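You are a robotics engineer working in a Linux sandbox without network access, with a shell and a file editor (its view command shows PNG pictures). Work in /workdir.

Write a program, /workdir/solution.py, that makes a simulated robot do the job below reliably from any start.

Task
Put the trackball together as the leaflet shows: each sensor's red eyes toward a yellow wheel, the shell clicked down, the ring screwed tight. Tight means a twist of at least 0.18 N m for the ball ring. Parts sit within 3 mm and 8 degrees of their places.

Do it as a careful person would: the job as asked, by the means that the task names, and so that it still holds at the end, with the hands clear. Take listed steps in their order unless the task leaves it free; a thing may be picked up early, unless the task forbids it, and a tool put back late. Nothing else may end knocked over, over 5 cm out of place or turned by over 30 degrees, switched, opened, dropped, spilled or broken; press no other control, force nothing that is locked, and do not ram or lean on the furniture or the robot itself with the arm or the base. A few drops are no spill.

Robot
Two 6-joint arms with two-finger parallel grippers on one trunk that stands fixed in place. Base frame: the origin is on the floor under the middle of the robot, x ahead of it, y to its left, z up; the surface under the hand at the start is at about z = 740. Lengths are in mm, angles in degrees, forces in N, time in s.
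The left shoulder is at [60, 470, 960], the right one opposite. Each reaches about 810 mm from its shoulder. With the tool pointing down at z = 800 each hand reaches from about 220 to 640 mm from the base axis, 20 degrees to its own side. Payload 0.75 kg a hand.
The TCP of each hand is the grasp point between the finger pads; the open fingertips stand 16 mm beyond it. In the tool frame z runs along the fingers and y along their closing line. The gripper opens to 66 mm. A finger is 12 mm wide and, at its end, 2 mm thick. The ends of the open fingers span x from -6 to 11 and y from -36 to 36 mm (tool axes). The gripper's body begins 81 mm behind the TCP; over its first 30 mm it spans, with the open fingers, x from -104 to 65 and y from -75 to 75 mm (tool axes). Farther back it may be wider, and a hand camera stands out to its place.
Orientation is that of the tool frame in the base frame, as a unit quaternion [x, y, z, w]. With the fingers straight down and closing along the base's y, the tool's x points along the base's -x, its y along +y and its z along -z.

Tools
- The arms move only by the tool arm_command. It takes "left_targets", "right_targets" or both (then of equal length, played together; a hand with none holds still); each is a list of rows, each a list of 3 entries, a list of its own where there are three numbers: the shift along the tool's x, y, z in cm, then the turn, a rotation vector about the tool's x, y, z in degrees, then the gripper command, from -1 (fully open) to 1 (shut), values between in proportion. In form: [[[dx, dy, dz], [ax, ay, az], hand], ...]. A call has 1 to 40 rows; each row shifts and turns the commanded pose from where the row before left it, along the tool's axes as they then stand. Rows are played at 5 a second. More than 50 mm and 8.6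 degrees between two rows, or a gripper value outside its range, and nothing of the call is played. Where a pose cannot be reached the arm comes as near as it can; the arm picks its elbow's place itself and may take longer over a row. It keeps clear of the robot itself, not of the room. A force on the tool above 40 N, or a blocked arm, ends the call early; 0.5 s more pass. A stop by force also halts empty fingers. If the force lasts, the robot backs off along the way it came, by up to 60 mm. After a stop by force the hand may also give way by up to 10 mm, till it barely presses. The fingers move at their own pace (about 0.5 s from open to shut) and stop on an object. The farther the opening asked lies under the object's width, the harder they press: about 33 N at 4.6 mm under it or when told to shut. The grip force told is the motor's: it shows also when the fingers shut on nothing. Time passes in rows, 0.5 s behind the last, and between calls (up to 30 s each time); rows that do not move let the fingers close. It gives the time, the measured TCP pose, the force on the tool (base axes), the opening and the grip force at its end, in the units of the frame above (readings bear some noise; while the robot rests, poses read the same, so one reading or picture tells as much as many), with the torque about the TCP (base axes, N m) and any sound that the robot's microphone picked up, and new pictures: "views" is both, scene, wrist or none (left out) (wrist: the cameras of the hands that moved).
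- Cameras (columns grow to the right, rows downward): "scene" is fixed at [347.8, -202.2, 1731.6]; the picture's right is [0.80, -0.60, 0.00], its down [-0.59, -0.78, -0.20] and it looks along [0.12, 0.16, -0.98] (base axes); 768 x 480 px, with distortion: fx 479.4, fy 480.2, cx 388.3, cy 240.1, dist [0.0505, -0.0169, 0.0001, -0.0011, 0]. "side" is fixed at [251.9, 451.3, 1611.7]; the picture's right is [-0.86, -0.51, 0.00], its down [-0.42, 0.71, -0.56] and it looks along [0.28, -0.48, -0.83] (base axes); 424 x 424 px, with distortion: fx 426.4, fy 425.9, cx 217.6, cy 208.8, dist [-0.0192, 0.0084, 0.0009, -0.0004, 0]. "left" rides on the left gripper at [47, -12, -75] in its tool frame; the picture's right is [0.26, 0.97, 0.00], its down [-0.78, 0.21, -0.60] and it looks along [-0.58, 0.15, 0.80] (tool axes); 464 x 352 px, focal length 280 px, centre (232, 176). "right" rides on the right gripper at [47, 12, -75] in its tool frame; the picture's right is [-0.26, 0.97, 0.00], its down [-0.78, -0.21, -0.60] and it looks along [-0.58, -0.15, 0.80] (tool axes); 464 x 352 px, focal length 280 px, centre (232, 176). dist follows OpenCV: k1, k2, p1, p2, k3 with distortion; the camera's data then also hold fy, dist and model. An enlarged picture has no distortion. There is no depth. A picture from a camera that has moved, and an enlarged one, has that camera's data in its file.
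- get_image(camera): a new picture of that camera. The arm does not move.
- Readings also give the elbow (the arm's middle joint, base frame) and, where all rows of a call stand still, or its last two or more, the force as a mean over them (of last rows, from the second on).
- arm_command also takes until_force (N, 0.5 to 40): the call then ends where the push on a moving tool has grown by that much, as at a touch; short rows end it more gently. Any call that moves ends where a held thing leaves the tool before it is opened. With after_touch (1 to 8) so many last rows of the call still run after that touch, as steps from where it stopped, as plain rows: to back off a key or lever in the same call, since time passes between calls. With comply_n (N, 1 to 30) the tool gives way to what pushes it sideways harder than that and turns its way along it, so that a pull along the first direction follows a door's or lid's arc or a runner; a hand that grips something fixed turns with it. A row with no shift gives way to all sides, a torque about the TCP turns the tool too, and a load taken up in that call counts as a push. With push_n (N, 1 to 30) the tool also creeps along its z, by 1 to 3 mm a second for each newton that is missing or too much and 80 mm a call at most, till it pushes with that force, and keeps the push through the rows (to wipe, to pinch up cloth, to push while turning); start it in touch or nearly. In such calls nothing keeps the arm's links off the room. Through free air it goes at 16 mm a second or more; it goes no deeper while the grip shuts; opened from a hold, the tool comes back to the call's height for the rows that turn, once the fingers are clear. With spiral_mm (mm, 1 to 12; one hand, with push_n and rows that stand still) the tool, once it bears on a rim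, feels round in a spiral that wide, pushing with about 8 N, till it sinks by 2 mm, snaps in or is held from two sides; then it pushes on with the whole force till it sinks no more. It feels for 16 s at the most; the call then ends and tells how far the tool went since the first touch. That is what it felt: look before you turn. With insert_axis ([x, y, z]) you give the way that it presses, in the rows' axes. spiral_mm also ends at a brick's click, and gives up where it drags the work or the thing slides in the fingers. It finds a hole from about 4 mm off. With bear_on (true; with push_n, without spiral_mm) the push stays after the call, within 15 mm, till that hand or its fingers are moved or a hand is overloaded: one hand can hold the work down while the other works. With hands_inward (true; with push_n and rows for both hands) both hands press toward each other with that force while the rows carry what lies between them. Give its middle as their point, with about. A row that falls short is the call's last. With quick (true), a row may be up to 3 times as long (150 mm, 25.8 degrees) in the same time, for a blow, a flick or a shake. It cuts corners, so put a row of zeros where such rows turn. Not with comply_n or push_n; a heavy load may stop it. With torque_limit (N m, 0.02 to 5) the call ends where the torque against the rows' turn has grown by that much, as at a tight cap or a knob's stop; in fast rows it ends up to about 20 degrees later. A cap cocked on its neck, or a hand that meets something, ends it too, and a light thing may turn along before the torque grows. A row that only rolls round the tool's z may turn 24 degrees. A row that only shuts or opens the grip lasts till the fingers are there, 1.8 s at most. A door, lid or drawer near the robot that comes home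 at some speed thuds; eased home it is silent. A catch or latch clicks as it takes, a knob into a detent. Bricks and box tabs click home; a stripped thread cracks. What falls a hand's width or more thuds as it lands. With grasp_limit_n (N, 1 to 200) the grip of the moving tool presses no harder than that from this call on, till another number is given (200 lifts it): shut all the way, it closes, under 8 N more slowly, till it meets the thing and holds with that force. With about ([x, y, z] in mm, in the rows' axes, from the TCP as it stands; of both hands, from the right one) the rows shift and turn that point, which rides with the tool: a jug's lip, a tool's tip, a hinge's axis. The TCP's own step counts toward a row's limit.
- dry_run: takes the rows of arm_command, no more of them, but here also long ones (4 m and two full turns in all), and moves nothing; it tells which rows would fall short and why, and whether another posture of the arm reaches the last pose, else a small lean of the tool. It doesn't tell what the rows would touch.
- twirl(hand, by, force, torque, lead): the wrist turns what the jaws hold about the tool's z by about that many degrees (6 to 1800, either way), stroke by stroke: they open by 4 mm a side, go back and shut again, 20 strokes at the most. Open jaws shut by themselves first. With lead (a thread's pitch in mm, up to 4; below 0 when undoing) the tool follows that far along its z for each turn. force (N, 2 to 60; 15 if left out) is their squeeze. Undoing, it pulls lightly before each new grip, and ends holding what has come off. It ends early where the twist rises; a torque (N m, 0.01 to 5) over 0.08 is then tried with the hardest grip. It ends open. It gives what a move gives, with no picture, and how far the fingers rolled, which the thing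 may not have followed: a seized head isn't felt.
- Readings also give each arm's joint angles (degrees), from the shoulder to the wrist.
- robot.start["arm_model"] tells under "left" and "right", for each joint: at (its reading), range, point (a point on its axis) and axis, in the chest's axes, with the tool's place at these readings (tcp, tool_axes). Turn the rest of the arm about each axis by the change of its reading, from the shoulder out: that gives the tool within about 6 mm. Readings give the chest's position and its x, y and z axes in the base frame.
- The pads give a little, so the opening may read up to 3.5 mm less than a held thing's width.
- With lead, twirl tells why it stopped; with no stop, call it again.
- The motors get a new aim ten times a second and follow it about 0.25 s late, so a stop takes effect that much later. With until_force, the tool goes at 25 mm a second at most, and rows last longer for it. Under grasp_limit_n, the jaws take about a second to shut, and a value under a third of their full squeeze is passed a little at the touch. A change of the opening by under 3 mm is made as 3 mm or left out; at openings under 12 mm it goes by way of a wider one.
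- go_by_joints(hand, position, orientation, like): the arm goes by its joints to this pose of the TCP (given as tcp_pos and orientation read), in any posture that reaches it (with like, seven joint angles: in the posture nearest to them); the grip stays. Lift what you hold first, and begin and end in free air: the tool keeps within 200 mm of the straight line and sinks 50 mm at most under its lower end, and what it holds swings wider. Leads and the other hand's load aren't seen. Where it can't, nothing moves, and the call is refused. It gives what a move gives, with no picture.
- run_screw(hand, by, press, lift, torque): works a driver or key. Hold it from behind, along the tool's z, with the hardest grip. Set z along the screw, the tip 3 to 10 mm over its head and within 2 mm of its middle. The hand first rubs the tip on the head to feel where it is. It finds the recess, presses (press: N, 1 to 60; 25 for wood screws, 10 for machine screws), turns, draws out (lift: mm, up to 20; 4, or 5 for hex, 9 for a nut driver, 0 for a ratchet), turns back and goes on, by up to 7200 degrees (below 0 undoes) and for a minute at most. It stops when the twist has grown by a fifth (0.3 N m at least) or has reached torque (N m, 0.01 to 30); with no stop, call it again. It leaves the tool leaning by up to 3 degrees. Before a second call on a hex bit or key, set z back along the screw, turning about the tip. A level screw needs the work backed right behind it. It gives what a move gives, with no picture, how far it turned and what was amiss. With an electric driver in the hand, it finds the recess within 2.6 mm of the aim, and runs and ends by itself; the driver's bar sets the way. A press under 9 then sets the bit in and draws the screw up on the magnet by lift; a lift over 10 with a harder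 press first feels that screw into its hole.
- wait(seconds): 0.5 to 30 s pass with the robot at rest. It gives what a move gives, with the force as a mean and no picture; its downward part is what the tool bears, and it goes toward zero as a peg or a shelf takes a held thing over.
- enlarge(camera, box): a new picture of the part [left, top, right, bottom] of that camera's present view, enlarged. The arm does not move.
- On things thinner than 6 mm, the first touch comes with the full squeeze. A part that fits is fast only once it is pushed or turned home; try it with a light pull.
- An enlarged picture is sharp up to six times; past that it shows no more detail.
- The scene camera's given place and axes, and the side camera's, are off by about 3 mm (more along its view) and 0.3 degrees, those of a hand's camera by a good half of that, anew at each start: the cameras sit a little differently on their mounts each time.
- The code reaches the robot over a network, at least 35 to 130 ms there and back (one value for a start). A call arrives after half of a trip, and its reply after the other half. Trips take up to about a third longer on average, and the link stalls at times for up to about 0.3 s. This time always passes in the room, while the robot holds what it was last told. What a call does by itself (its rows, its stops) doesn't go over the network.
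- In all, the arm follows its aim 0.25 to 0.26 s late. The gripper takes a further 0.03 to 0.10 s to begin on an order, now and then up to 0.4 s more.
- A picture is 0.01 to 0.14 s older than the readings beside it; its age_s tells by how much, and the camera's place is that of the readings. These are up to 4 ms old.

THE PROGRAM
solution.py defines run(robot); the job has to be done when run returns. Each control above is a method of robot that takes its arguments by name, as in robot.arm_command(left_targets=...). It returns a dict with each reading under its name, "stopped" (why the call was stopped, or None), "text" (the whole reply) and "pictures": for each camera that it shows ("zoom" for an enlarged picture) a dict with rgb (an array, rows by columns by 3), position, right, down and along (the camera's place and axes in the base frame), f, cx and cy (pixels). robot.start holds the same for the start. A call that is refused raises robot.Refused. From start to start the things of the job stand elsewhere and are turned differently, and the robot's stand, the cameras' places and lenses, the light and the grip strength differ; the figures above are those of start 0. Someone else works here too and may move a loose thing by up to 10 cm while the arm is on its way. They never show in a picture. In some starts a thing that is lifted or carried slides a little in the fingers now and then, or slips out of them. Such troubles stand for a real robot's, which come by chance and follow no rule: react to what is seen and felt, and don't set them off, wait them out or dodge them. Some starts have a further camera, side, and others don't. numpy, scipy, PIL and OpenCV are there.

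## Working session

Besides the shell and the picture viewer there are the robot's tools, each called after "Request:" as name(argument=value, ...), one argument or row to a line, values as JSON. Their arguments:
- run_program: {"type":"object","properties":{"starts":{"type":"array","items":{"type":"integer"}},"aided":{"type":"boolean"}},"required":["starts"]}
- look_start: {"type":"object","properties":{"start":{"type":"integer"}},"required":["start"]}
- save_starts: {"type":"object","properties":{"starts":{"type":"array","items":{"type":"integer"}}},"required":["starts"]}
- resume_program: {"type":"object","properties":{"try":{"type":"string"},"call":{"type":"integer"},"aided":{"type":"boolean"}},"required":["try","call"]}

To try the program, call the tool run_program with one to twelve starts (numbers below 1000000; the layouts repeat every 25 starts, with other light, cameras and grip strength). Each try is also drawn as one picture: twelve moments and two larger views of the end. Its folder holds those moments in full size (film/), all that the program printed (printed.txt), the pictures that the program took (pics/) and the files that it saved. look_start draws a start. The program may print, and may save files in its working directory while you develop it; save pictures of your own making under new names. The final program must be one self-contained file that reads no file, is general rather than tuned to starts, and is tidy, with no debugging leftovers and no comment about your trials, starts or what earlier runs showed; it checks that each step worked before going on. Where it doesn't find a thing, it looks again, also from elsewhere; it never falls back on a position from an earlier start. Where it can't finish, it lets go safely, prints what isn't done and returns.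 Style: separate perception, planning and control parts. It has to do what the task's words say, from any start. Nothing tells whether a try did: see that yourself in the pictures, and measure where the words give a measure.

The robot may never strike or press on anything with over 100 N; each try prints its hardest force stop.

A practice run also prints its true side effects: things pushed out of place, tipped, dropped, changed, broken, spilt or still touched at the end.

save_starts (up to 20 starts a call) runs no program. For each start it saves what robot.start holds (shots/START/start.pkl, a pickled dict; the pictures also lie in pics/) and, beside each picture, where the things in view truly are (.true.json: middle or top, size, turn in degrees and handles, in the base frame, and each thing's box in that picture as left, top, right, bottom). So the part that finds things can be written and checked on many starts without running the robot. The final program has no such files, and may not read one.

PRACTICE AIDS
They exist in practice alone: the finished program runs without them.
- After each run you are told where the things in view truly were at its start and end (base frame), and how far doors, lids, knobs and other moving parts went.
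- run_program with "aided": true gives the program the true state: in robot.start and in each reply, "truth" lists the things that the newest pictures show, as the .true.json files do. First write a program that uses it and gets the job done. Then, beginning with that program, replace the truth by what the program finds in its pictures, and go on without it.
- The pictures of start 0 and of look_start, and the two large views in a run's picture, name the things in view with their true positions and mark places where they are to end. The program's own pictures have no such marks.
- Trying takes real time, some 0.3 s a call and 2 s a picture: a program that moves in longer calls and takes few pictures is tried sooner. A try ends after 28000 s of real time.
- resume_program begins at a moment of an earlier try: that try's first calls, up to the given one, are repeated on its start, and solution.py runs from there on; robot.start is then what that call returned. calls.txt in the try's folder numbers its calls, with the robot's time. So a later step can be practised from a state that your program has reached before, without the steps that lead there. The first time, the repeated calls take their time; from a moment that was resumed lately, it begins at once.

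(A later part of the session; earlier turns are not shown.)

```bash
cd /workdir; cat src/30_edges.py src/34_survey.py
```

```text
# ----------------------------------------------------------------------------- perception: fitting shapes to edges

class View:
    """A picture with its pinhole camera; frame is the camera's pose in the axes that things are fitted in."""

    def __init__(self, picture, frame=None):
        self.picture, self.rgb = picture, picture["rgb"]
        self.f, self.centre = picture["f"], np.array([picture["cx"], picture["cy"]]) - 0.5
        self.size = np.array(self.rgb.shape[1::-1])
        self.frame = camera_pose(picture) if frame is None else frame
        self.log = cv2.GaussianBlur(np.log(self.rgb.astype(np.float32) + DARK_LEVEL), (0, 0), 0.8)

    def project(self, points):
        local = apply(inv(self.frame), points)
        return self.centre + self.f * local[..., :2] / np.maximum(local[..., 2:], 1.0)

    def rays(self, pixels):
        plane = (np.asarray(pixels, float) - self.centre) / self.f
        return unit(np.concatenate([plane, np.ones_like(plane[..., :1])], -1)) @ self.frame[:3, :3].T

    def at_height(self, pixels, z):
        rays = self.rays(pixels)
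        return self.frame[:3, 3] + rays * ((z - self.frame[2, 3]) / rays[..., 2:])

    def inside(self, pixels, margin=0):
        return ((pixels >= margin) & (pixels <= self.size - 1 - margin)).all(-1)

    def scale(self, point):
        """Pixels per millimetre at a point."""
        return self.f / max(apply(inv(self.frame), point)[2], 1.0)


def camera_pose(picture):
    axes = np.array([picture["right"], picture["down"], picture["along"]], float).T
    return pose(picture["position"], Rotation.from_matrix(axes).as_matrix())


def sample(image, pixels):
    pixels = pixels.astype(np.float32)
    return cv2.remap(image, pixels[..., 0], pixels[..., 1], cv2.INTER_LINEAR, borderMode=cv2.BORDER_REPLICATE)


def first_hits(view, pixels, things):
    """Distance, thing, colour (nan: nothing) and normal that is seen at each pixel."""
    rays = view.rays(pixels)
    depth, owner = np.full(len(rays), np.inf), np.full(len(rays), -1)
    colour, normal = np.full((len(rays), 3), np.nan), np.zeros((len(rays), 3))
    for k, (shape, frame) in enumerate(things):
        d, which, n = shape.cast(apply(inv(frame), view.frame[:3, 3]), rays @ frame[:3, :3])
        nearer = d < depth
        depth[nearer], owner[nearer] = d[nearer], k
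        colour[nearer], normal[nearer] = shape.colours[which[nearer]], n[nearer] @ frame[:3, :3].T
    return depth, owner, colour, normal


class Outline:
    """The edge points of a shape that a view should show, and the change of colour across each."""

    def __init__(self, view, shape, frame, others=(), most=900, margin=3.0):
        self.view = view
        to_eye = apply(inv(frame), view.frame[:3, 3]) - shape.points
        facing = np.einsum("nkj,nj->nk", shape.sides, unit(to_eye)) > 0
        keep = np.where(shape.smooth, facing.sum(1) == 1, facing.any(1))
        keep &= view.inside(view.project(apply(frame, shape.points)), 3)
        index = np.flatnonzero(keep)
        index = index[np.linspace(0, len(index) - 1, min(len(index), 3 * most)).astype(int)]
        self.index, self.points, self.tangents = index, shape.points[index], shape.tangents[index]
        self.step, self.weight = np.zeros((len(index), 3)), np.ones(len(index))
        if not len(index):
            return
        pixels, normals = self.locate(frame)
        distance = np.linalg.norm(to_eye[index], axis=1)
        own = [(shape, frame)]
        eye = apply(inv(frame), view.frame[:3, 3])
        keep = shape.cast(eye, -unit(to_eye[index]))[0] > distance - 0.4
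        for side in (-margin, 0, margin) if others else ():
            keep &= first_hits(view, pixels + side * normals, others)[0] > distance - 0.4
        (d0, _, c0, n0), (d1, _, c1, n1) = (first_hits(view, pixels + s * normals, own) for s in (-1.2, 1.2))
        step = np.log(c1 + DARK_LEVEL) - np.log(c0 + DARK_LEVEL)
        same = np.abs(step).max(1) < 0.01
        keep &= ~(same & ((n0 * n1).sum(1) > 0.85)) & (np.isfinite(d0) | np.isfinite(d1))
        step = np.nan_to_num(step)
        known = np.linalg.norm(step, axis=1) > 0.6
        self.step = np.where(known[:, None], unit(step), 0.0)
        self.weight = np.where(same, 0.5, 1.0)
        keep = np.flatnonzero(keep)
        self.select(keep[np.linspace(0, len(keep) - 1, min(len(keep), most)).astype(int)])

    def select(self, keep):
        for name in ("index", "points", "tangents", "step", "weight"):
            setattr(self, name, getattr(self, name)[keep])

    def locate(self, frame):
        pixels = self.view.project(apply(frame, self.points))
        along = unit(self.view.project(apply(frame, self.points + 0.1 * self.tangents)) - pixels)
        return pixels, along[:, ::-1] * [-1, 1]

    def responses(self, frame, reach):
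        """Edge strength along each point's normal, from -reach to reach pixels."""
        pixels, normals = self.locate(frame)
        offsets = np.arange(-reach - 1, reach + 2)
        line = pixels[:, None] + normals[:, None] * offsets[None, :, None]
        along = normals[:, None, ::-1] * [-1, 1]
        profile = sum(sample(self.view.log, line + s * along) for s in (-1.0, 0.0, 1.0)) / 3
        slope = (profile[:, 2:] - profile[:, :-2]) / 2
        signed = np.einsum("nkc,nc->nk", slope, self.step)
        return np.where(self.step.any(1)[:, None], signed, np.linalg.norm(slope, axis=2))

    def crossings(self, frame, reach):
        """How far along each point's normal the strongest few edges cross it, and how much each of them counts."""
        strength = self.responses(frame, reach + 1)
        left, mid, right = strength[:, :-2], strength[:, 1:-1], strength[:, 2:]
        peaks = np.where((mid > left) & (mid >= right) & (mid > EDGE_LEVEL), mid, 0)
        fine = 0.5 * (left - right) / np.minimum(left - 2 * mid + right, -1e-6)
        best = np.argsort(-peaks, axis=1)[:, :KEEP]
        peaks, fine = np.take_along_axis(peaks, best, 1), np.take_along_axis(fine, best, 1)
        offsets = np.where(peaks > FAINT * peaks[:, :1], best - reach + np.clip(fine, -0.5, 0.5), 1e3)
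        return offsets, self.weight[:, None] * np.minimum(peaks / 0.12, 1)

    def jacobian(self, frame):
        """Pixels along the normals per shift (mm) and turn (degrees) about the shape's origin."""
        normals, lever = self.locate(frame)[1], self.points @ frame[:3, :3].T
        local = apply(inv(self.view.frame), lever + frame[:3, 3])
        pull = np.c_[normals, -(normals * local[:, :2]).sum(1) / local[:, 2]] * self.view.f / local[:, 2:]
        pull = pull @ self.view.frame[:3, :3].T
        return np.c_[pull, np.radians(np.cross(lever, pull))]


Fit = collections.namedtuple("Fit", "score count frame")


def best_step(jacobian, offsets, weights, away, slack, reach):
    """The small change of pose that lays most points on their edges, sought from many starts at once.

    Returns it with the pixels by which each point then misses its nearest edge.
    """
    prior = STRICT * weights[:, 0].sum() / np.square(slack)
    spread = np.linalg.inv(np.diag(2 / np.square(slack)) + jacobian.T @ jacobian / len(jacobian) * (WIDE / reach) ** 2)
    steps = SCATTER[:1 if reach <= 3 else None] @ np.linalg.cholesky(spread).T
    squares, points = np.einsum("ni,nj->nij", jacobian, jacobian).reshape(-1, 36), np.arange(len(jacobian))
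    for width in WIDTHS:
        misses = (steps @ jacobian.T)[:, :, None] - offsets
        nearest = np.abs(misses).argmin(2)
        misses, counts = np.take_along_axis(misses, nearest[..., None], 2)[..., 0], weights[points, nearest]
        closeness = np.maximum(1 - (misses / width) ** 2, 0)
        merits = (counts * closeness ** 3).sum(1) - (away + steps) ** 2 @ prior
        pulls, stiffness = counts * closeness ** 2, prior * width ** 2 / 3
        normal = (pulls @ squares).reshape(-1, 6, 6) + np.diag(stiffness)
        steps = steps - np.linalg.solve(normal, ((pulls * misses) @ jacobian + stiffness * (away + steps))[..., None])[..., 0]
        steps = steps[np.argsort(-merits)[:max(1, len(steps) // 2)]]
    return steps[0], np.abs((jacobian @ steps[0])[:, None] - offsets).min(1)


def fit_shapes(seen, frame, others, reaches, slack, most=450):
    """Pull (view, shape) pairs onto their edges; slack is how far each freedom may be from the given pose.

    Returns the share of the expected edges that were found, their number, and the pose.
    """
    guess = frame
    for reach in reaches:
        outlines = [Outline(view, shape, frame, others, most) for view, shape in seen]
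        outlines = [outline for outline in outlines if len(outline.points) > 5]
        if not outlines:
            return Fit(0.0, 0, frame)
        jacobian, offsets, weights = map(np.concatenate, zip(*[(o.jacobian(frame), *o.crossings(frame, reach)) for o in outlines]))
        away = np.r_[frame[:3, 3] - guess[:3, 3], turn_of(frame[:3, :3] @ guess[:3, :3].T)]
        step, misses = best_step(jacobian, offsets, weights + 1e-3, away, slack, reach)
        frame = pose(frame[:3, 3] + step[:3], turn(step[3:]) @ frame[:3, :3])
    return Fit(np.average(misses < 1.0, weights=np.concatenate([o.weight for o in outlines])), int((misses < 1.0).sum()), frame)


def edge_votes(outline, frame, radius, stride):
    """How well the outline meets edges when it is slid over the picture by up to radius pixels."""
    small = cv2.resize(cv2.GaussianBlur(outline.view.log, (0, 0), 0.6 * stride), None, fx=1 / stride, fy=1 / stride,
                       interpolation=cv2.INTER_AREA)
    reach = int(radius / stride)
    pad = reach + 2
    gy, gx = (np.pad(g, ((pad, pad), (pad, pad), (0, 0))) for g in np.gradient(small, axis=(0, 1)))
    votes = np.zeros((2 * reach + 1, 2 * reach + 1), np.float32)
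    pixels, normals = outline.locate(frame)
    seen = outline.view.inside(pixels)
    for pixel, (nx, ny), step, weight in zip(pixels[seen], normals[seen], outline.step[seen], outline.weight[seen]):
        u, v = np.round((pixel + 0.5) / stride - 0.5).astype(int) + 2
        window = np.s_[v:v + 2 * reach + 1, u:u + 2 * reach + 1]
        mix = (step if step.any() else np.full(3, 0.58)).astype(np.float32)
        ax, ay = gx[window] @ mix, gy[window] @ mix
        across = ax * nx + ay * ny
        across = across if step.any() else np.abs(across)
        votes += weight * np.maximum(across - np.abs(ay * nx - ax * ny), 0) / (np.hypot(ax, ay) + 0.06)
    return votes / max(outline.weight.sum(), 1.0), reach


def matches(view, shape, guesses, others, radius, slack, swing=False):
    """Fits of a shape to the likeliest places in a view, up to radius mm from the guessed poses; the best is first.

    With swing a guess is turned about the camera, as when the camera's direction is in doubt; else it is shifted.
    """
    eye, peaks = view.frame[:3, 3], []
    for guess in guesses:
        outline = Outline(view, shape, guess, others, most=220)
        if len(outline.index) < 8:
            continue
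        middle = apply(guess, outline.points.mean(0))
        reach = radius * view.scale(middle)
        stride = int(np.clip(np.ceil(reach / 30), 2, 4))
        votes, half = edge_votes(outline, guess, reach, stride)
        for v, u in np.argwhere((votes == ndimage.maximum_filter(votes, 5)) & (votes > 0.7 * votes.max())):
            ray = view.rays(view.project(middle) + (np.array([u, v]) - half) * stride)
            swivel = pose(eye, turn_between(middle - eye, ray)) @ pose(-eye)
            peaks.append((votes[v, u], stride, swivel @ guess if swing else shifted(guess, apply(swivel, middle) - middle)))
    peaks.sort(key=lambda peak: -peak[0])
    fits = [fit_shapes([(view, shape)], start, others, REACHES, slack)
            for votes, stride, start in peaks[:3 + len(guesses) // 3] if votes > 0.7 * peaks[0][0]]
    return sorted(fits, key=lambda fit: -fit.score) or [Fit(0.0, 0, guesses[0])]


def board_matches(view, guesses, others, radius, slack, stride=3):
    """Fits of the sensor, begun where its board covers the most green that no other thing accounts for."""
    eye, peaks = view.frame[:3, 3], []
    pixels = np.stack(np.meshgrid(*(np.arange(0, size, stride) for size in view.size)), -1)
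    rays, log = view.rays(pixels.reshape(-1, 2)), view.log[::stride, ::stride]
    depth, _, colours, _ = first_hits(view, pixels.reshape(-1, 2), others)
    green = 2 * ramp(log[..., 1] - np.maximum(log[..., 0], log[..., 2]), 0.02, 0.16) - 1
    green = np.minimum(green, np.where((colours == GREEN).all(1), 0.1, 1).reshape(green.shape)).astype(np.float32)
    dark = (2 * ramp(log.mean(-1) - np.median(log), -0.2, -0.6) - 1).astype(np.float32)
    for guess in guesses:
        reach = int(radius * view.scale(guess[:3, 3]) / stride)
        distance, solid, _ = SENSOR.cast(apply(inv(guess), eye), rays @ guess[:3, :3])
        solid = np.where(distance < depth, solid, -1).reshape(green.shape)
        votes = sum(share * cv2.matchTemplate(np.pad(cue, reach), (solid == k).astype(np.float32), cv2.TM_CCORR)
                    for k, share, cue in ((0, 1.0, green), (1, 0.3, dark)))
        v, u = np.unravel_index(votes.argmax(), votes.shape)
        ray = view.rays(view.project(guess[:3, 3]) + (np.array([u, v]) - reach) * stride)
        peaks.append((votes.max(), pose(eye + ray * np.linalg.norm(guess[:3, 3] - eye), guess[:3, :3])))
    peaks.sort(key=lambda peak: -peak[0])
    return [fit_shapes([(view, SENSOR)], start, others, REACHES[1:], slack) for votes, start in peaks[:3] if votes >= peaks[0][0] - 0.04 * abs(peaks[0][0])]


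def ramp(values, zero, one):
    return np.clip((values - zero) / (one - zero), 0, 1)


def tint(colours):
    log = np.log(np.asarray(colours, float) + DARK_LEVEL)
    return log - log.mean(-1, keepdims=True)


def likeness(view, shape, frame, others=()):
    """The least share, over the shape's colours, of its surface in view that has about the right tint."""
    corners = np.clip(view.project(apply(frame, shape.corners)), 0, view.size - 1)
    pixels = spots(*np.linspace(corners.min(0), corners.max(0), 45).T)
    _, owner, colours, _ = first_hits(view, pixels, [(shape, frame), *others])
    if (owner == 0).sum() < 30:
        return 0.0
    misses, vividness = tint(sample(view.rgb, pixels[None])[0]) - tint(colours), np.linalg.norm(tint(colours), axis=1)
    cast = np.clip(np.median(misses[vividness < 0.1], 0), -0.2, 0.2) if (vividness < 0.1).sum() > 30 else 0.0
    right = np.linalg.norm(misses - cast, axis=1) < 0.17 + 0.5 * vividness
    groups = [(colours == colour).all(1) & (owner == 0) for colour in np.unique(colours[owner == 0], axis=0)]
    return min(right[group].mean() for group in groups if group.sum() > 0.05 * (owner == 0).sum())
# ----------------------------------------------------------------------------- perception: the table from above

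TABLE_XS, TABLE_YS = (176, 720), (-520, 540)


def table_views(robot, camera="scene", detail=1.4):
    """Enlarged pictures that cover the table with about so many pixels to the millimetre."""
    whole = View(robot.start["pictures"][camera])
    pixels = whole.project(grid(TABLE_XS, TABLE_YS, TABLE, 20.0))
    pixels = pixels[whole.inside(pixels)]
    size = whole.size * min(1.0, whole.scale((450, 0, TABLE)) / detail)
    views = []
    for top in covering(pixels[:, 1], size[1], whole.size[1]):
        band = pixels[(pixels[:, 1] >= top) & (pixels[:, 1] <= top + size[1])]
        for left in covering(band[:, 0], size[0], whole.size[0]):
            box = np.r_[left, top, left + size[0], top + size[1]].round().astype(int).tolist()
            views.append(View(robot.enlarge(camera=camera, box=box)["pictures"]["zoom"]))
    return views


def covering(values, length, limit):
    """Where the fewest overlapping stretches of that length begin that cover the values."""
    low, high = values.min(), max(values.max() - length, values.min())
    return np.clip(np.linspace(low, high, int(np.ceil((high - low) / (0.95 * length))) + 1), 0, limit - length)


class Map:
    """The table from straight above, a pixel to the millimetre; tones are log colours relative to the bare table."""

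    HEIGHT = TABLE + 12

    def __init__(self, views):
        self.views = views
        xs, ys = np.meshgrid(np.arange(*TABLE_XS), np.arange(*TABLE_YS), indexing="ij")
        points = np.stack([xs, ys, np.full(xs.shape, self.HEIGHT)], -1)
        log, depth = np.zeros(points.shape, np.float32), np.zeros(xs.shape)
        for view in views:
            pixels = view.project(points)
            inside = np.minimum(pixels + 1, view.size - pixels).min(-1)
            tile = np.log(sample(view.rgb, pixels).astype(np.float32) + DARK_LEVEL)
            shared = (inside > 1) & (depth > 1)
            if shared.sum() > 200:
                tile += np.median(log[shared] - tile[shared], 0)
            log[inside > depth] = tile[inside > depth]
            depth = np.maximum(depth, inside)
        self.seen = depth > 0
        self.tones = (log - self.bare_table(log)) * self.seen[..., None]
        self.cues = colour_cues(self.tones)

    def cue(self, name, height, blur):
        """A cue where it belongs if it lies at that height over the table."""
        x, y, z = self.views[0].frame[:3, 3] - (TABLE_XS[0], TABLE_YS[0], 0)
        scale = (z - TABLE - height) / (z - self.HEIGHT)
        warp = np.array([[scale, 0, y * (1 - scale)], [0, scale, x * (1 - scale)]])
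        return cv2.GaussianBlur(cv2.warpAffine(self.cues[name], warp, self.seen.shape[::-1]), (0, 0), blur)

    def view_of(self, point):
        return max(self.views, key=lambda view: np.minimum(view.project(point), view.size - view.project(point)).min())

    def erase(self, thing, values):
        """Set cues to these values where a thing has been found."""
        eye, corners = self.views[0].frame[:3, 3], apply(thing.frame, thing.shape.corners)
        points = eye + (corners - eye) * (eye[2] - self.HEIGHT) / np.maximum(eye[2] - corners[:, 2:], 20)
        outline = cv2.convexHull((points[:, 1::-1] - (TABLE_YS[0], TABLE_XS[0])).round().astype(np.int32))
        for name, value in values.items():
            cv2.fillConvexPoly(self.cues[name], outline, value)
            cv2.polylines(self.cues[name], [outline], True, value, 15 if thing.shape is LEAFLET else 4)

    def bare_table(self, log):
        """The table's log colour, filled in smoothly under the things on it."""
        small, seen = log[::8, ::8], self.seen[::8, ::8]
        table = np.median(small[seen], 0) * np.ones_like(small)
        for blur, band in ((20, 0.3), (12, 0.2), (7, 0.14), (5, 0.1), (4, 0.1)):
            miss = small - table
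            tint = np.linalg.norm(miss - miss.mean(-1, keepdims=True), axis=-1)
            weight = (seen * np.exp(-(miss.mean(-1) / band) ** 2 - (tint / 0.035) ** 2))[..., None].astype(np.float32)
            table = table + cv2.GaussianBlur(weight * miss, (0, 0), blur) / (cv2.GaussianBlur(weight, (0, 0), blur)[..., None] + 0.03)
        return cv2.resize(table, log.shape[1::-1])
```

```bash
cd /workdir; cat src/35_detect.py src/36_handcam.py src/38_bench.py src/40_chain.py src/45_room.py
```

```text
# ----------------------------------------------------------------------------- perception: finding the things

def colour_cues(tones):
    """For each kind of surface, how much every pixel of a map looks like it."""
    light, warm = tones.mean(-1), tones[..., 0] - tones[..., 2]
    green = tones[..., 1] - (tones[..., 0] + tones[..., 2]) / 2
    plain = ramp(np.abs(warm), 0.26, 0.14) * ramp(np.abs(green), 0.15, 0.08)
    blue = ramp(warm, -0.3, -0.42) * ramp(green, 0.015, -0.015) * ramp(light, -0.05, -0.2)
    return {"dark": ramp(light, -0.55, -0.8) * plain,
            "grey": ramp(light, -0.06, -0.22) * plain,
            "dim": ramp(light, -0.06, -0.22),
            "white": ramp(light, 0.0, 0.1) * plain,
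            "cream": ramp(light, 0.08, 0.2) * plain,
            "sky": ramp(warm, -0.14, -0.26) * (1 - blue),
            "blue": blue,
            "red": ramp(warm, 0.3, 0.7) * ramp(green, -0.15, -0.35),
            "yellow": cv2.dilate(ramp(warm, 0.2, 0.55) * ramp(green, -0.05, 0.05), np.ones((3, 3))),
            "green": cv2.dilate(ramp(green, 0.08, 0.22) * ramp(warm, 0.2, 0.0), np.ones((3, 3)))}


def border(half_x, half_y, count=5):
    along = np.linspace(-0.9, 0.9, count)
    return np.r_[spots(along * half_x, (-half_y, half_y)), spots((-half_x, half_x), along * half_y)]


def holder_marks(half_width):
    return [("sky", 8, border(half_width - 7, 76, 7)), ("sky", 8, border(40, 40, 3)), ("-sky", 10, border(half_width + 8, 96, 7))]


HOLDERS = (ROLLER_HOLDER, SHELL_HOLDER)
FACING_THE_ROBOT = (*HOLDERS, LEAFLET)

# What a thing shows from above: a cue (with "-", its absence), its height over the table, and where it shows.
MARKS = {
    BASE: [("grey", 9, border(49, 62)), ("grey", 8, spots((-35, 35), (-30, 5, 50))), ("-grey", 8, border(62, 75)),
           ("green", 10, spots((-37, -14, 14, 37), (-50,))), ("white", 20, np.array([(-26, 8), (-5, -14), (11, 34.6)]))],
    SHELL: [("cream", 36, border(49, 62)), ("cream", 36, circle(30, 8) + (0, NECK)), ("-cream", 36, border(66, 79)),
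            ("-cream", 39, spots((-35, -15, 15, 35), (-49,))), ("-cream", 40, circle(12, 6) + (0, NECK))],
    BALL: [("red", 30, circle(14, 8)), ("red", 30, circle(6, 3)), ("-red", 30, circle(25, 8))],
    RING: [("blue", 19, circle(21.5, 12)), ("-blue", 19, circle(8, 4)), ("-blue", 15, circle(34, 8))],
    ENCODER: [("dark", 15, spots((-4, 2, 8, 14), (-2, 2))), ("yellow", 17, spots((-21,), (-6, 0, 6))),
              ("-dark", 15, spots((-2, 5, 12), (-11, 11)))],
    IDLER: [("white", 12, spots((-7, 0, 7), (-2, 2))), ("-white", 12, spots((-7, 0, 7), (-8, 8))),
            ("dim", 12, spots((-14,), (-1.5, 1.5))), ("dim", 12, spots((14,), (-1.5, 1.5))), ("-sky", 12, spots((-14, 14), (0,)))],
    SENSOR: [("green", 24, spots((0,), (-9, -3, 3, 9))), ("-green", 24, circle(22, 8))],
    ROLLER_HOLDER: holder_marks(85),
    SHELL_HOLDER: holder_marks(110),
    LEAFLET: [("cream", 12, spots(np.arange(-200, 201, 20), (7,))), ("-cream", 0, spots(np.arange(-200, 201, 20), (-9,))),
              ("-cream", 12, spots((-222, 222), (7,)))],
}


def candidates(chart, shape, count):
    """The places where the map looks most like the shape's marks: (score, x, y, yaw), the best first."""
    size = np.abs(shape.corners[:, :2]).max()
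    step, pad = (1, 40) if size < 27 else (3, 240)
    layers = [np.pad(chart.cue(name.strip("-"), height, 0.5 * step + 0.3), pad) for name, height, _ in MARKS[shape]]
    rows, columns = chart.seen.shape
    best, best_yaw = 0.0, 0.0
    for yaw in np.arange(*((-135, -45) if shape in FACING_THE_ROBOT else (-180, 180)), np.clip(250 // size, 2, 10)):
        score = 1.0
        for layer, (name, _, points) in zip(layers, MARKS[shape]):
            offsets = np.round(points @ turn(Z * yaw)[:2, :2].T).astype(int) + pad
            share = sum(layer[i:i + rows:step, j:j + columns:step] for i, j in offsets) / len(offsets)
            score = score * (1 - share if name[0] == "-" else share)
        best, best_yaw = np.maximum(best, score), np.where(score > best, yaw, best_yaw)
    peaks = np.argwhere((best == ndimage.maximum_filter(best, int(max(size, 20) / step))) & (best > 0.01))
    found = []
    for i, j in sorted(peaks.tolist(), key=lambda peak: -best[tuple(peak)]):
        x, y = TABLE_XS[0] + i * step, TABLE_YS[0] + j * step
        if len(found) < count and all(np.hypot(x - other[1], y - other[2]) > 10 for other in found):
            found.append((best[i, j], x, y, best_yaw[i, j]))
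    return found


# The kinds of things in the order in which they are sought: name, how many at most, least score, origin over the support.
KINDS = {SHELL: ("shell", 1, 0.45, 0), BASE: ("base", 1, 0.15, 0), LEAFLET: ("leaflet", 1, 0.3, 0),
         ROLLER_HOLDER: ("roller holder", 1, 0.5, 0), SHELL_HOLDER: ("shell holder", 1, 0.25, 0),
         BALL: ("ball", 1, 0.4, 19), RING: ("ring", 1, 0.5, 0), ENCODER: ("encoder roller", 2, 0.55, 8),
         SENSOR: ("sensor", 2, 0.5, 12), IDLER: ("idler roller", 3, 0.2, 6)}


def support(things, x, y):
    """The height of the table or holder under a point."""
    on_holder = any(t.shape in HOLDERS and t.shape.clearance(apply(inv(t.frame), [(x, y, t.place[2] + 5)]))[0] < 0 for t in things)
    return TABLE + 10 * on_holder


def things_on(chart):
    """All things that a map shows, each fitted to the picture that shows it best."""
    things = []
    for shape, (name, count, least, rise) in KINDS.items():
        for score, x, y, yaw in candidates(chart, shape, count):
            if score < least:
                break
            view = chart.view_of((x, y, TABLE))
            height = support(things, x, y) if shape not in (*HOLDERS, BASE, LEAFLET, SHELL) else TABLE + 8 * (shape is SHELL)
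            frame = flat(x, y, height + rise, yaw)
            if shape not in (LEAFLET, SENSOR):
                others = [t.body for t in things if t.shape is SHELL and shape in HOLDERS]
                frame = matches(view, shape, [frame], others, 9, (40, 40, 0.1, 0.1, 0.1, 20))[0].frame
            things.append(Thing(shape, frame))
            things[-1].score = score  #dev
            chart.erase(things[-1], {"sky": 0.0} if shape in HOLDERS else dict.fromkeys(chart.cues, 0.0) | {"sky": 0.6})
    return things


def is_new(thing, known):
    return all(other.shape is not thing.shape or gap(other.frame, thing.frame)[0] > 20 for other in known)
# ----------------------------------------------------------------------------- perception: the hand's camera

def hand_view(arm, points=None, margin=0.0):
    """A picture from the hand; with points, enlarged to hold them and a margin in mm around them."""
    frame = arm.hand @ arm.mount
    if points is None:
        return View(arm.robot.get_image(camera=arm.side)["pictures"][arm.side], frame)
    whole = View(arm.robot.start["pictures"][arm.side], frame)
    pixels, pad = whole.project(points), margin * whole.scale(np.mean(points, 0))
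    low, high = np.clip([pixels.min(0) - pad, pixels.max(0) + pad], 0, whole.size)
    half = np.clip(((high - low) / whole.size).max(), 1 / 6, 1) * whole.size / 2
    middle = np.clip((low + high) / 2, half, whole.size - half)
    box = np.r_[middle - half, middle + half].round().astype(int).tolist()
    return View(arm.robot.enlarge(camera=arm.side, box=box)["pictures"]["zoom"], frame)


def view_of(arm, thing, margin):
    return hand_view(arm, apply(thing.frame, thing.shape.corners), margin)


def own_fingers(arm):
    return [(fingers(arm.opening), arm.hand)]


def calibrate_mount(arm):
    """Find how the camera sits by the look of the fingers at two openings; returns whether that worked."""
    seen, slack = [], (6, 6, 6, 0.35, 0.35, 0.35)
    for opening in (16.0, 50.0):
        arm.grip(opening)
        seen.append((View(hand_view(arm).picture, arm.mount), fingers(arm.opening)))
    guesses = [matches(view, shape, [np.eye(4)], (), 5.0, slack)[0].frame for view, shape in seen]
    best = max((fit_shapes(seen, guess, (), (6, 4, 3), slack, 700) for guess in guesses), key=lambda fit: fit.score)
    log('mount', arm.side, '%.2f' % best.score, rel(np.eye(4), best.frame))  #dev
    if best.score > 0.55:
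        arm.mount = inv(best.frame) @ arm.mount
    return best.score > 0.55


def turned(spins, pitches=(0,)):
    return [pose(rotation=turn(Z * spin) @ turn(Y * pitch)) for spin in spins for pitch in pitches]


# The ways in which a thing may lie when only its level pose is known.
LIES = {ENCODER: turned((-6, 6), (-12, 6, 22)), IDLER: turned((-12, 0, 12), (-22, 0, 22)), SENSOR: turned((-5, 5, 175, 185), (-10, 0, 10)),
        SHELL: turned((-4, 4)), BASE: turned((-4, 4)), BALL: [], RING: turned(range(0, 360, 60), (17,))}
ROUND_ABOUT = {ENCODER: X, IDLER: X, RING: Z}
LEAST_LIKENESS = 0.25


def level(frame):
    return flat(*frame[:3, 3], heading(frame[:3, 0]))


def steadied(shape, frame, before):
    """The frame without any turn that the shape's roundness hides."""
    if shape not in ROUND_ABOUT:
        return frame
    axis = ROUND_ABOUT[shape]
    return pose(frame[:3, 3], turn_between(before[:3, :3] @ axis, frame[:3, :3] @ axis) @ before[:3, :3])


def rough_guesses(thing):
    return [thing.frame] + [level(thing.frame) @ lie for lie in LIES[thing.shape]]


def locate(view, shape, guesses, others, radius, swing=False, least_score=0.5):
    """Where a view shows the shape, at most about radius mm from one of the guesses; None if it doesn't."""
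    slack = (0.6 * radius,) * 3 + (0.01 if shape is BALL else 3 + 0.4 * radius,) * 3
    fits = matches(view, shape, guesses, others, radius, slack, swing)
    if shape is SENSOR:
        fits.append(fit_shapes([(view, shape)], fits[0].frame @ turned([180])[0], others, (5, 3, 3), slack))
    likenesses = [likeness(view, shape, fit.frame, others) for fit in fits]
    fit, alike = max(zip(fits, likenesses), key=lambda pair: pair[0].score + 0.5 * pair[1])
    note(view, shape, guesses, others, fit, radius, swing, 's%.2f l%.2f /%d' % (fit.score, alike, len(fits)))  #dev
    if fit.score < least_score or fit.count < 25 or alike < LEAST_LIKENESS:
        return None
    return steadied(shape, fit.frame, guesses[0])


def find_on(view, shape, base, others):
    """Where a view shows the shape lying anywhere on the base, or None."""
    height = 16 + KINDS[shape][3]
    guesses = [base.frame @ flat(0, 0, height, yaw) for yaw in range(0, 360, 15 if shape is not BALL else 360)]
    rough = matches(view, shape, guesses, [], 80, (10, 10, 10, 15, 15, 15))
    fits = [locate(view, shape, rough_guesses(Thing(shape, fit.frame)), others, 10, least_score=0.65) for fit in rough[:4]]
    taken = [frame[:3, 3] for other, frame in others if other is shape]
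    return next((fit for fit in fits if fit is not None and all(np.linalg.norm(fit[:3, 3] - place) > 8 for place in taken)), None)
# ----------------------------------------------------------------------------- perception: what is known of the bench

class Seat:
    def __init__(self, shape, frame):
        self.shape, self.frame = shape, frame
        self.filled = self.doubtful = False

    def holds(self, frame):
        """Whether a part with this pose in the base's frame sits in the seat."""
        miss = inv(self.frame) @ frame
        if self.shape is RING:
            return np.linalg.norm(miss[:2, 3]) < 1.6 and -RING_TRAVEL - 1.5 < miss[2, 3] < 1.3 and angle(miss[:3, 2], Z) < 4
        askew = 0.0 if self.shape is BALL else angle(miss[:3, 0] * (np.sign(miss[0, 0]) if self.shape is IDLER else 1), X)
        return np.linalg.norm(miss[:3, 3]) < 2.7 and askew < 6 and (self.shape is not SENSOR or angle(miss[:3, 2], Z) < 6)


class Bench:
    """The base with its seats in the leaflet's order, and the other things on the table."""

    def __init__(self):
        self.base, self.things, self.inspected, self.tight = None, [], False, False
        self.inner = [Seat(ENCODER, frame) for frame in ENCODER_SEATS] + [Seat(IDLER, IDLER_SEAT)]
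        self.inner += [Seat(SENSOR, frame) for frame in SENSOR_SEATS]
        self.shell, self.ball, self.ring = Seat(SHELL, SHELL_SEAT), Seat(BALL, BALL_SEAT), Seat(RING, RING_SEAT)
        self.seats = self.inner + [self.shell, self.ball, self.ring]

    @property
    def empty(self):
        return [seat for seat in self.seats if not seat.filled]

    @property
    def neck(self):
        return apply(self.base.frame, (0, NECK, 0))

    def part_in(self, seat):
        return Thing(seat.shape, self.base.frame @ seat.frame)

    def loose(self, shape):
        return [thing for thing in self.things if thing.shape is shape]

    def bodies(self, *without):
        """All that stands on the table, less the given things and the parts in the given seats."""
        things = [thing for thing in (*self.things, self.base) if thing not in without]
        return [thing.body for thing in things + [self.part_in(s) for s in self.seats if s.filled and s not in without]]

    def is_seated(self, seat, frame):
        return seat.holds(inv(self.base.frame) @ frame)

    def account_for(self, seat, frame):
        """Note a part that is seen at this pose (None: not at all) as being in the seat, or else as loose."""
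        seat.filled, seat.doubtful = frame is not None and self.is_seated(seat, frame), False
        if frame is not None and not seat.filled:
            self.things.append(Thing(seat.shape, frame))

    def covers_base(self, thing):
        return self.base is not None and np.linalg.norm((thing.place - self.base.place)[:2]) < 70

    def wanted(self, found, held):
        """The kinds of things of which a survey has found fewer than the job still needs."""
        needed = [seat.shape for seat in self.empty] + [SHELL if self.shell.filled else BASE]
        at_hand = [thing.shape for thing in (*found, *held)]
        at_hand += [BASE for thing in found if thing.shape is SHELL and self.covers_base(thing)]
        return {shape for shape in needed if at_hand.count(shape) < needed.count(shape)}

    def renew(self, found):
        """Take over what a survey has found."""
        mark = next((thing for thing in found if thing.shape is (SHELL if self.shell.filled else BASE)), None)
        if mark is not None:
            self.base = Thing(BASE, flat(*mark.place[:2], TABLE, heading(mark.frame[:3, 0])))
        self.things = [thing for thing in found if thing is not mark]
# ----------------------------------------------------------------------------- planning: the arm's kinematics

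JOINTS = [0, 1, 3, 4, 5, 6]
WRIST_REACH = 592.0


class Chain:
    """Kinematics of one arm up to the point between its fingertips, with joint angles in degrees."""

    def __init__(self, model, chest):
        self.rest = np.array(model["at"], float)[JOINTS]
        self.limits = np.array(model["range"], float)[JOINTS]
        self.points = apply(chest, np.array(model["point"], float)[JOINTS])
        self.axes = unit(np.array(model["axis"], float)[JOINTS]) @ chest[:3, :3].T
        self.tool = chest @ pose(model["tcp"], Rotation.from_matrix(np.array(model["tool_axes"]).T).as_matrix()) @ TIP
        self.roll_sign = np.sign(self.axes[5] @ self.tool[:3, 2])

    def links(self, joints):
        """The tool's pose, and each joint's point and axis."""
        rotation, shift, points, axes = np.eye(3), np.zeros(3), [], []
        for point, axis, change in zip(self.points, self.axes, joints - self.rest):
            points.append(rotation @ point + shift)
            axes.append(rotation @ axis)
            rotation = rotation @ turn(axis * change)
            shift = points[-1] - rotation @ point
        return pose(shift, rotation) @ self.tool, np.array(points), np.array(axes)

    def forward(self, joints):
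        return self.links(joints)[0]

    def jacobian(self, joints):
        """The tool's pose, and its shift (mm) and turn (degrees) per degree of each joint."""
        tool, points, axes = self.links(joints)
        return tool, np.r_[np.radians(np.cross(axes, tool[:3, 3] - points)).T, axes.T]

    def inverse(self, target, joints):
        """Joint angles near the given ones that reach the target, or None."""
        joints = np.array(joints, float)
        for _ in range(25):
            tool, jacobian = self.jacobian(joints)
            error = np.r_[target[:3, 3] - tool[:3, 3], turn_of(target[:3, :3] @ tool[:3, :3].T)]
            if np.abs(error).max() < 0.002:
                return joints
            step = np.linalg.solve(jacobian.T @ jacobian + 1e-5 * np.eye(6), jacobian.T @ error)
            joints += step / max(1.0, np.abs(step).max() / 25)
        return None

    def wrist(self, target):
        """Where the wrist is, from the shoulder, with the hand at the target."""
        return apply(target, apply(inv(self.tool), self.points[4])) - self.points[1]

    def stretch(self, target):
        """A cost of coming near the end of the arm's reach."""
        length = np.linalg.norm(self.wrist(target))
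        return max(0.0, length - (WRIST_REACH - 22)) if length < WRIST_REACH else np.inf

    def works_at(self, *targets):
        """Whether the arm reaches all targets without its last joint coming near a limit or unwinding."""
        postures = [self.reach(target) for target in targets]
        if any(joints is None for joints in postures):
            return False
        rolls = np.array(postures)[:, 5]
        return np.abs(rolls).max() < 164 and np.ptp(rolls) < 90

    def reach(self, target):
        """Joint angles, elbow up and well within the limits, that reach the target, or None."""
        wrist = self.wrist(target)
        if np.linalg.norm(wrist) > WRIST_REACH:
            return None
        seed = np.array([-heading(wrist), 35.0, 75.0, 0.0, 60.0, 0.0])
        rest = self.forward(seed)[:3, :3].T @ target[:3, :3]
        seed[5] = self.roll_sign * heading(rest[:2, 0] + [rest[1, 1], -rest[0, 1]])
        joints = self.inverse(target, seed)
        if joints is None:
            return None
        joints[5] = wrap(joints[5])
        roomy = (joints > self.limits[:, 0] + 7).all() and (joints < self.limits[:, 1] - 7).all()
        return joints if roomy and joints[4] > 12 and abs(joints[3]) < 85 else None

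    def leaning(self, target):
        """The target, leaned away from the shoulder no more than it takes to reach it, or None."""
        across = unit(np.cross(target[:3, 3] - self.points[1], Z))
        for lean in range(0, 61, 3):
            hand = pose(target[:3, 3], turn(across * lean) @ target[:3, :3])
            if self.reach(hand) is not None:
                return hand
        return None
# ----------------------------------------------------------------------------- planning: room for the hand

def finger_points():
    """Points over one finger whose gripping face lies at y = 0."""
    rings = []
    for height in np.r_[0:24:2.0, 24:81:7.0]:
        xs, ys = (-5 - 0.37 * height, 5 + 0.2 * height), (0.09 * height, 2 + 0.445 * height)
        ring = grid(xs, ys, -height, 2.5 if height < 24 else 8.0)
        rings.append(ring[np.isin(ring[:, 0], xs) | np.isin(ring[:, 1], ys)])
    return np.concatenate(rings)


FINGER_POINTS = finger_points()
BODY_POINTS = np.concatenate([grid((-107, 63), (-75, 75), z, 15.0) for z in (-99, -129)] + [grid((25, 85), (-45, 45), -82, 15.0)])


def room(hand, opening, bodies, reach=25.0):
    """How far the fingers, and how far the gripper's body, keep from the table, the robot's deck and the bodies."""
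    side, bodies = FINGER_POINTS + Y * opening / 2, [*bodies, (DECK, np.eye(4))]
    return [distance(apply(hand, points), bodies, reach) for points in (np.r_[side, side * [1, -1, 1]], BODY_POINTS)]


def distance(points, bodies, reach=25.0):
    least = min(reach, points[:, 2].min() - TABLE)
    for shape, frame in bodies:
        local = apply(inv(frame), points)
        local = local[((local > shape.corners.min(0) - least) & (local < shape.corners.max(0) + least)).all(1)]
        if len(local):
            least = min(least, shape.clearance(local).min())
        if least < 0:
            break
    return least
```

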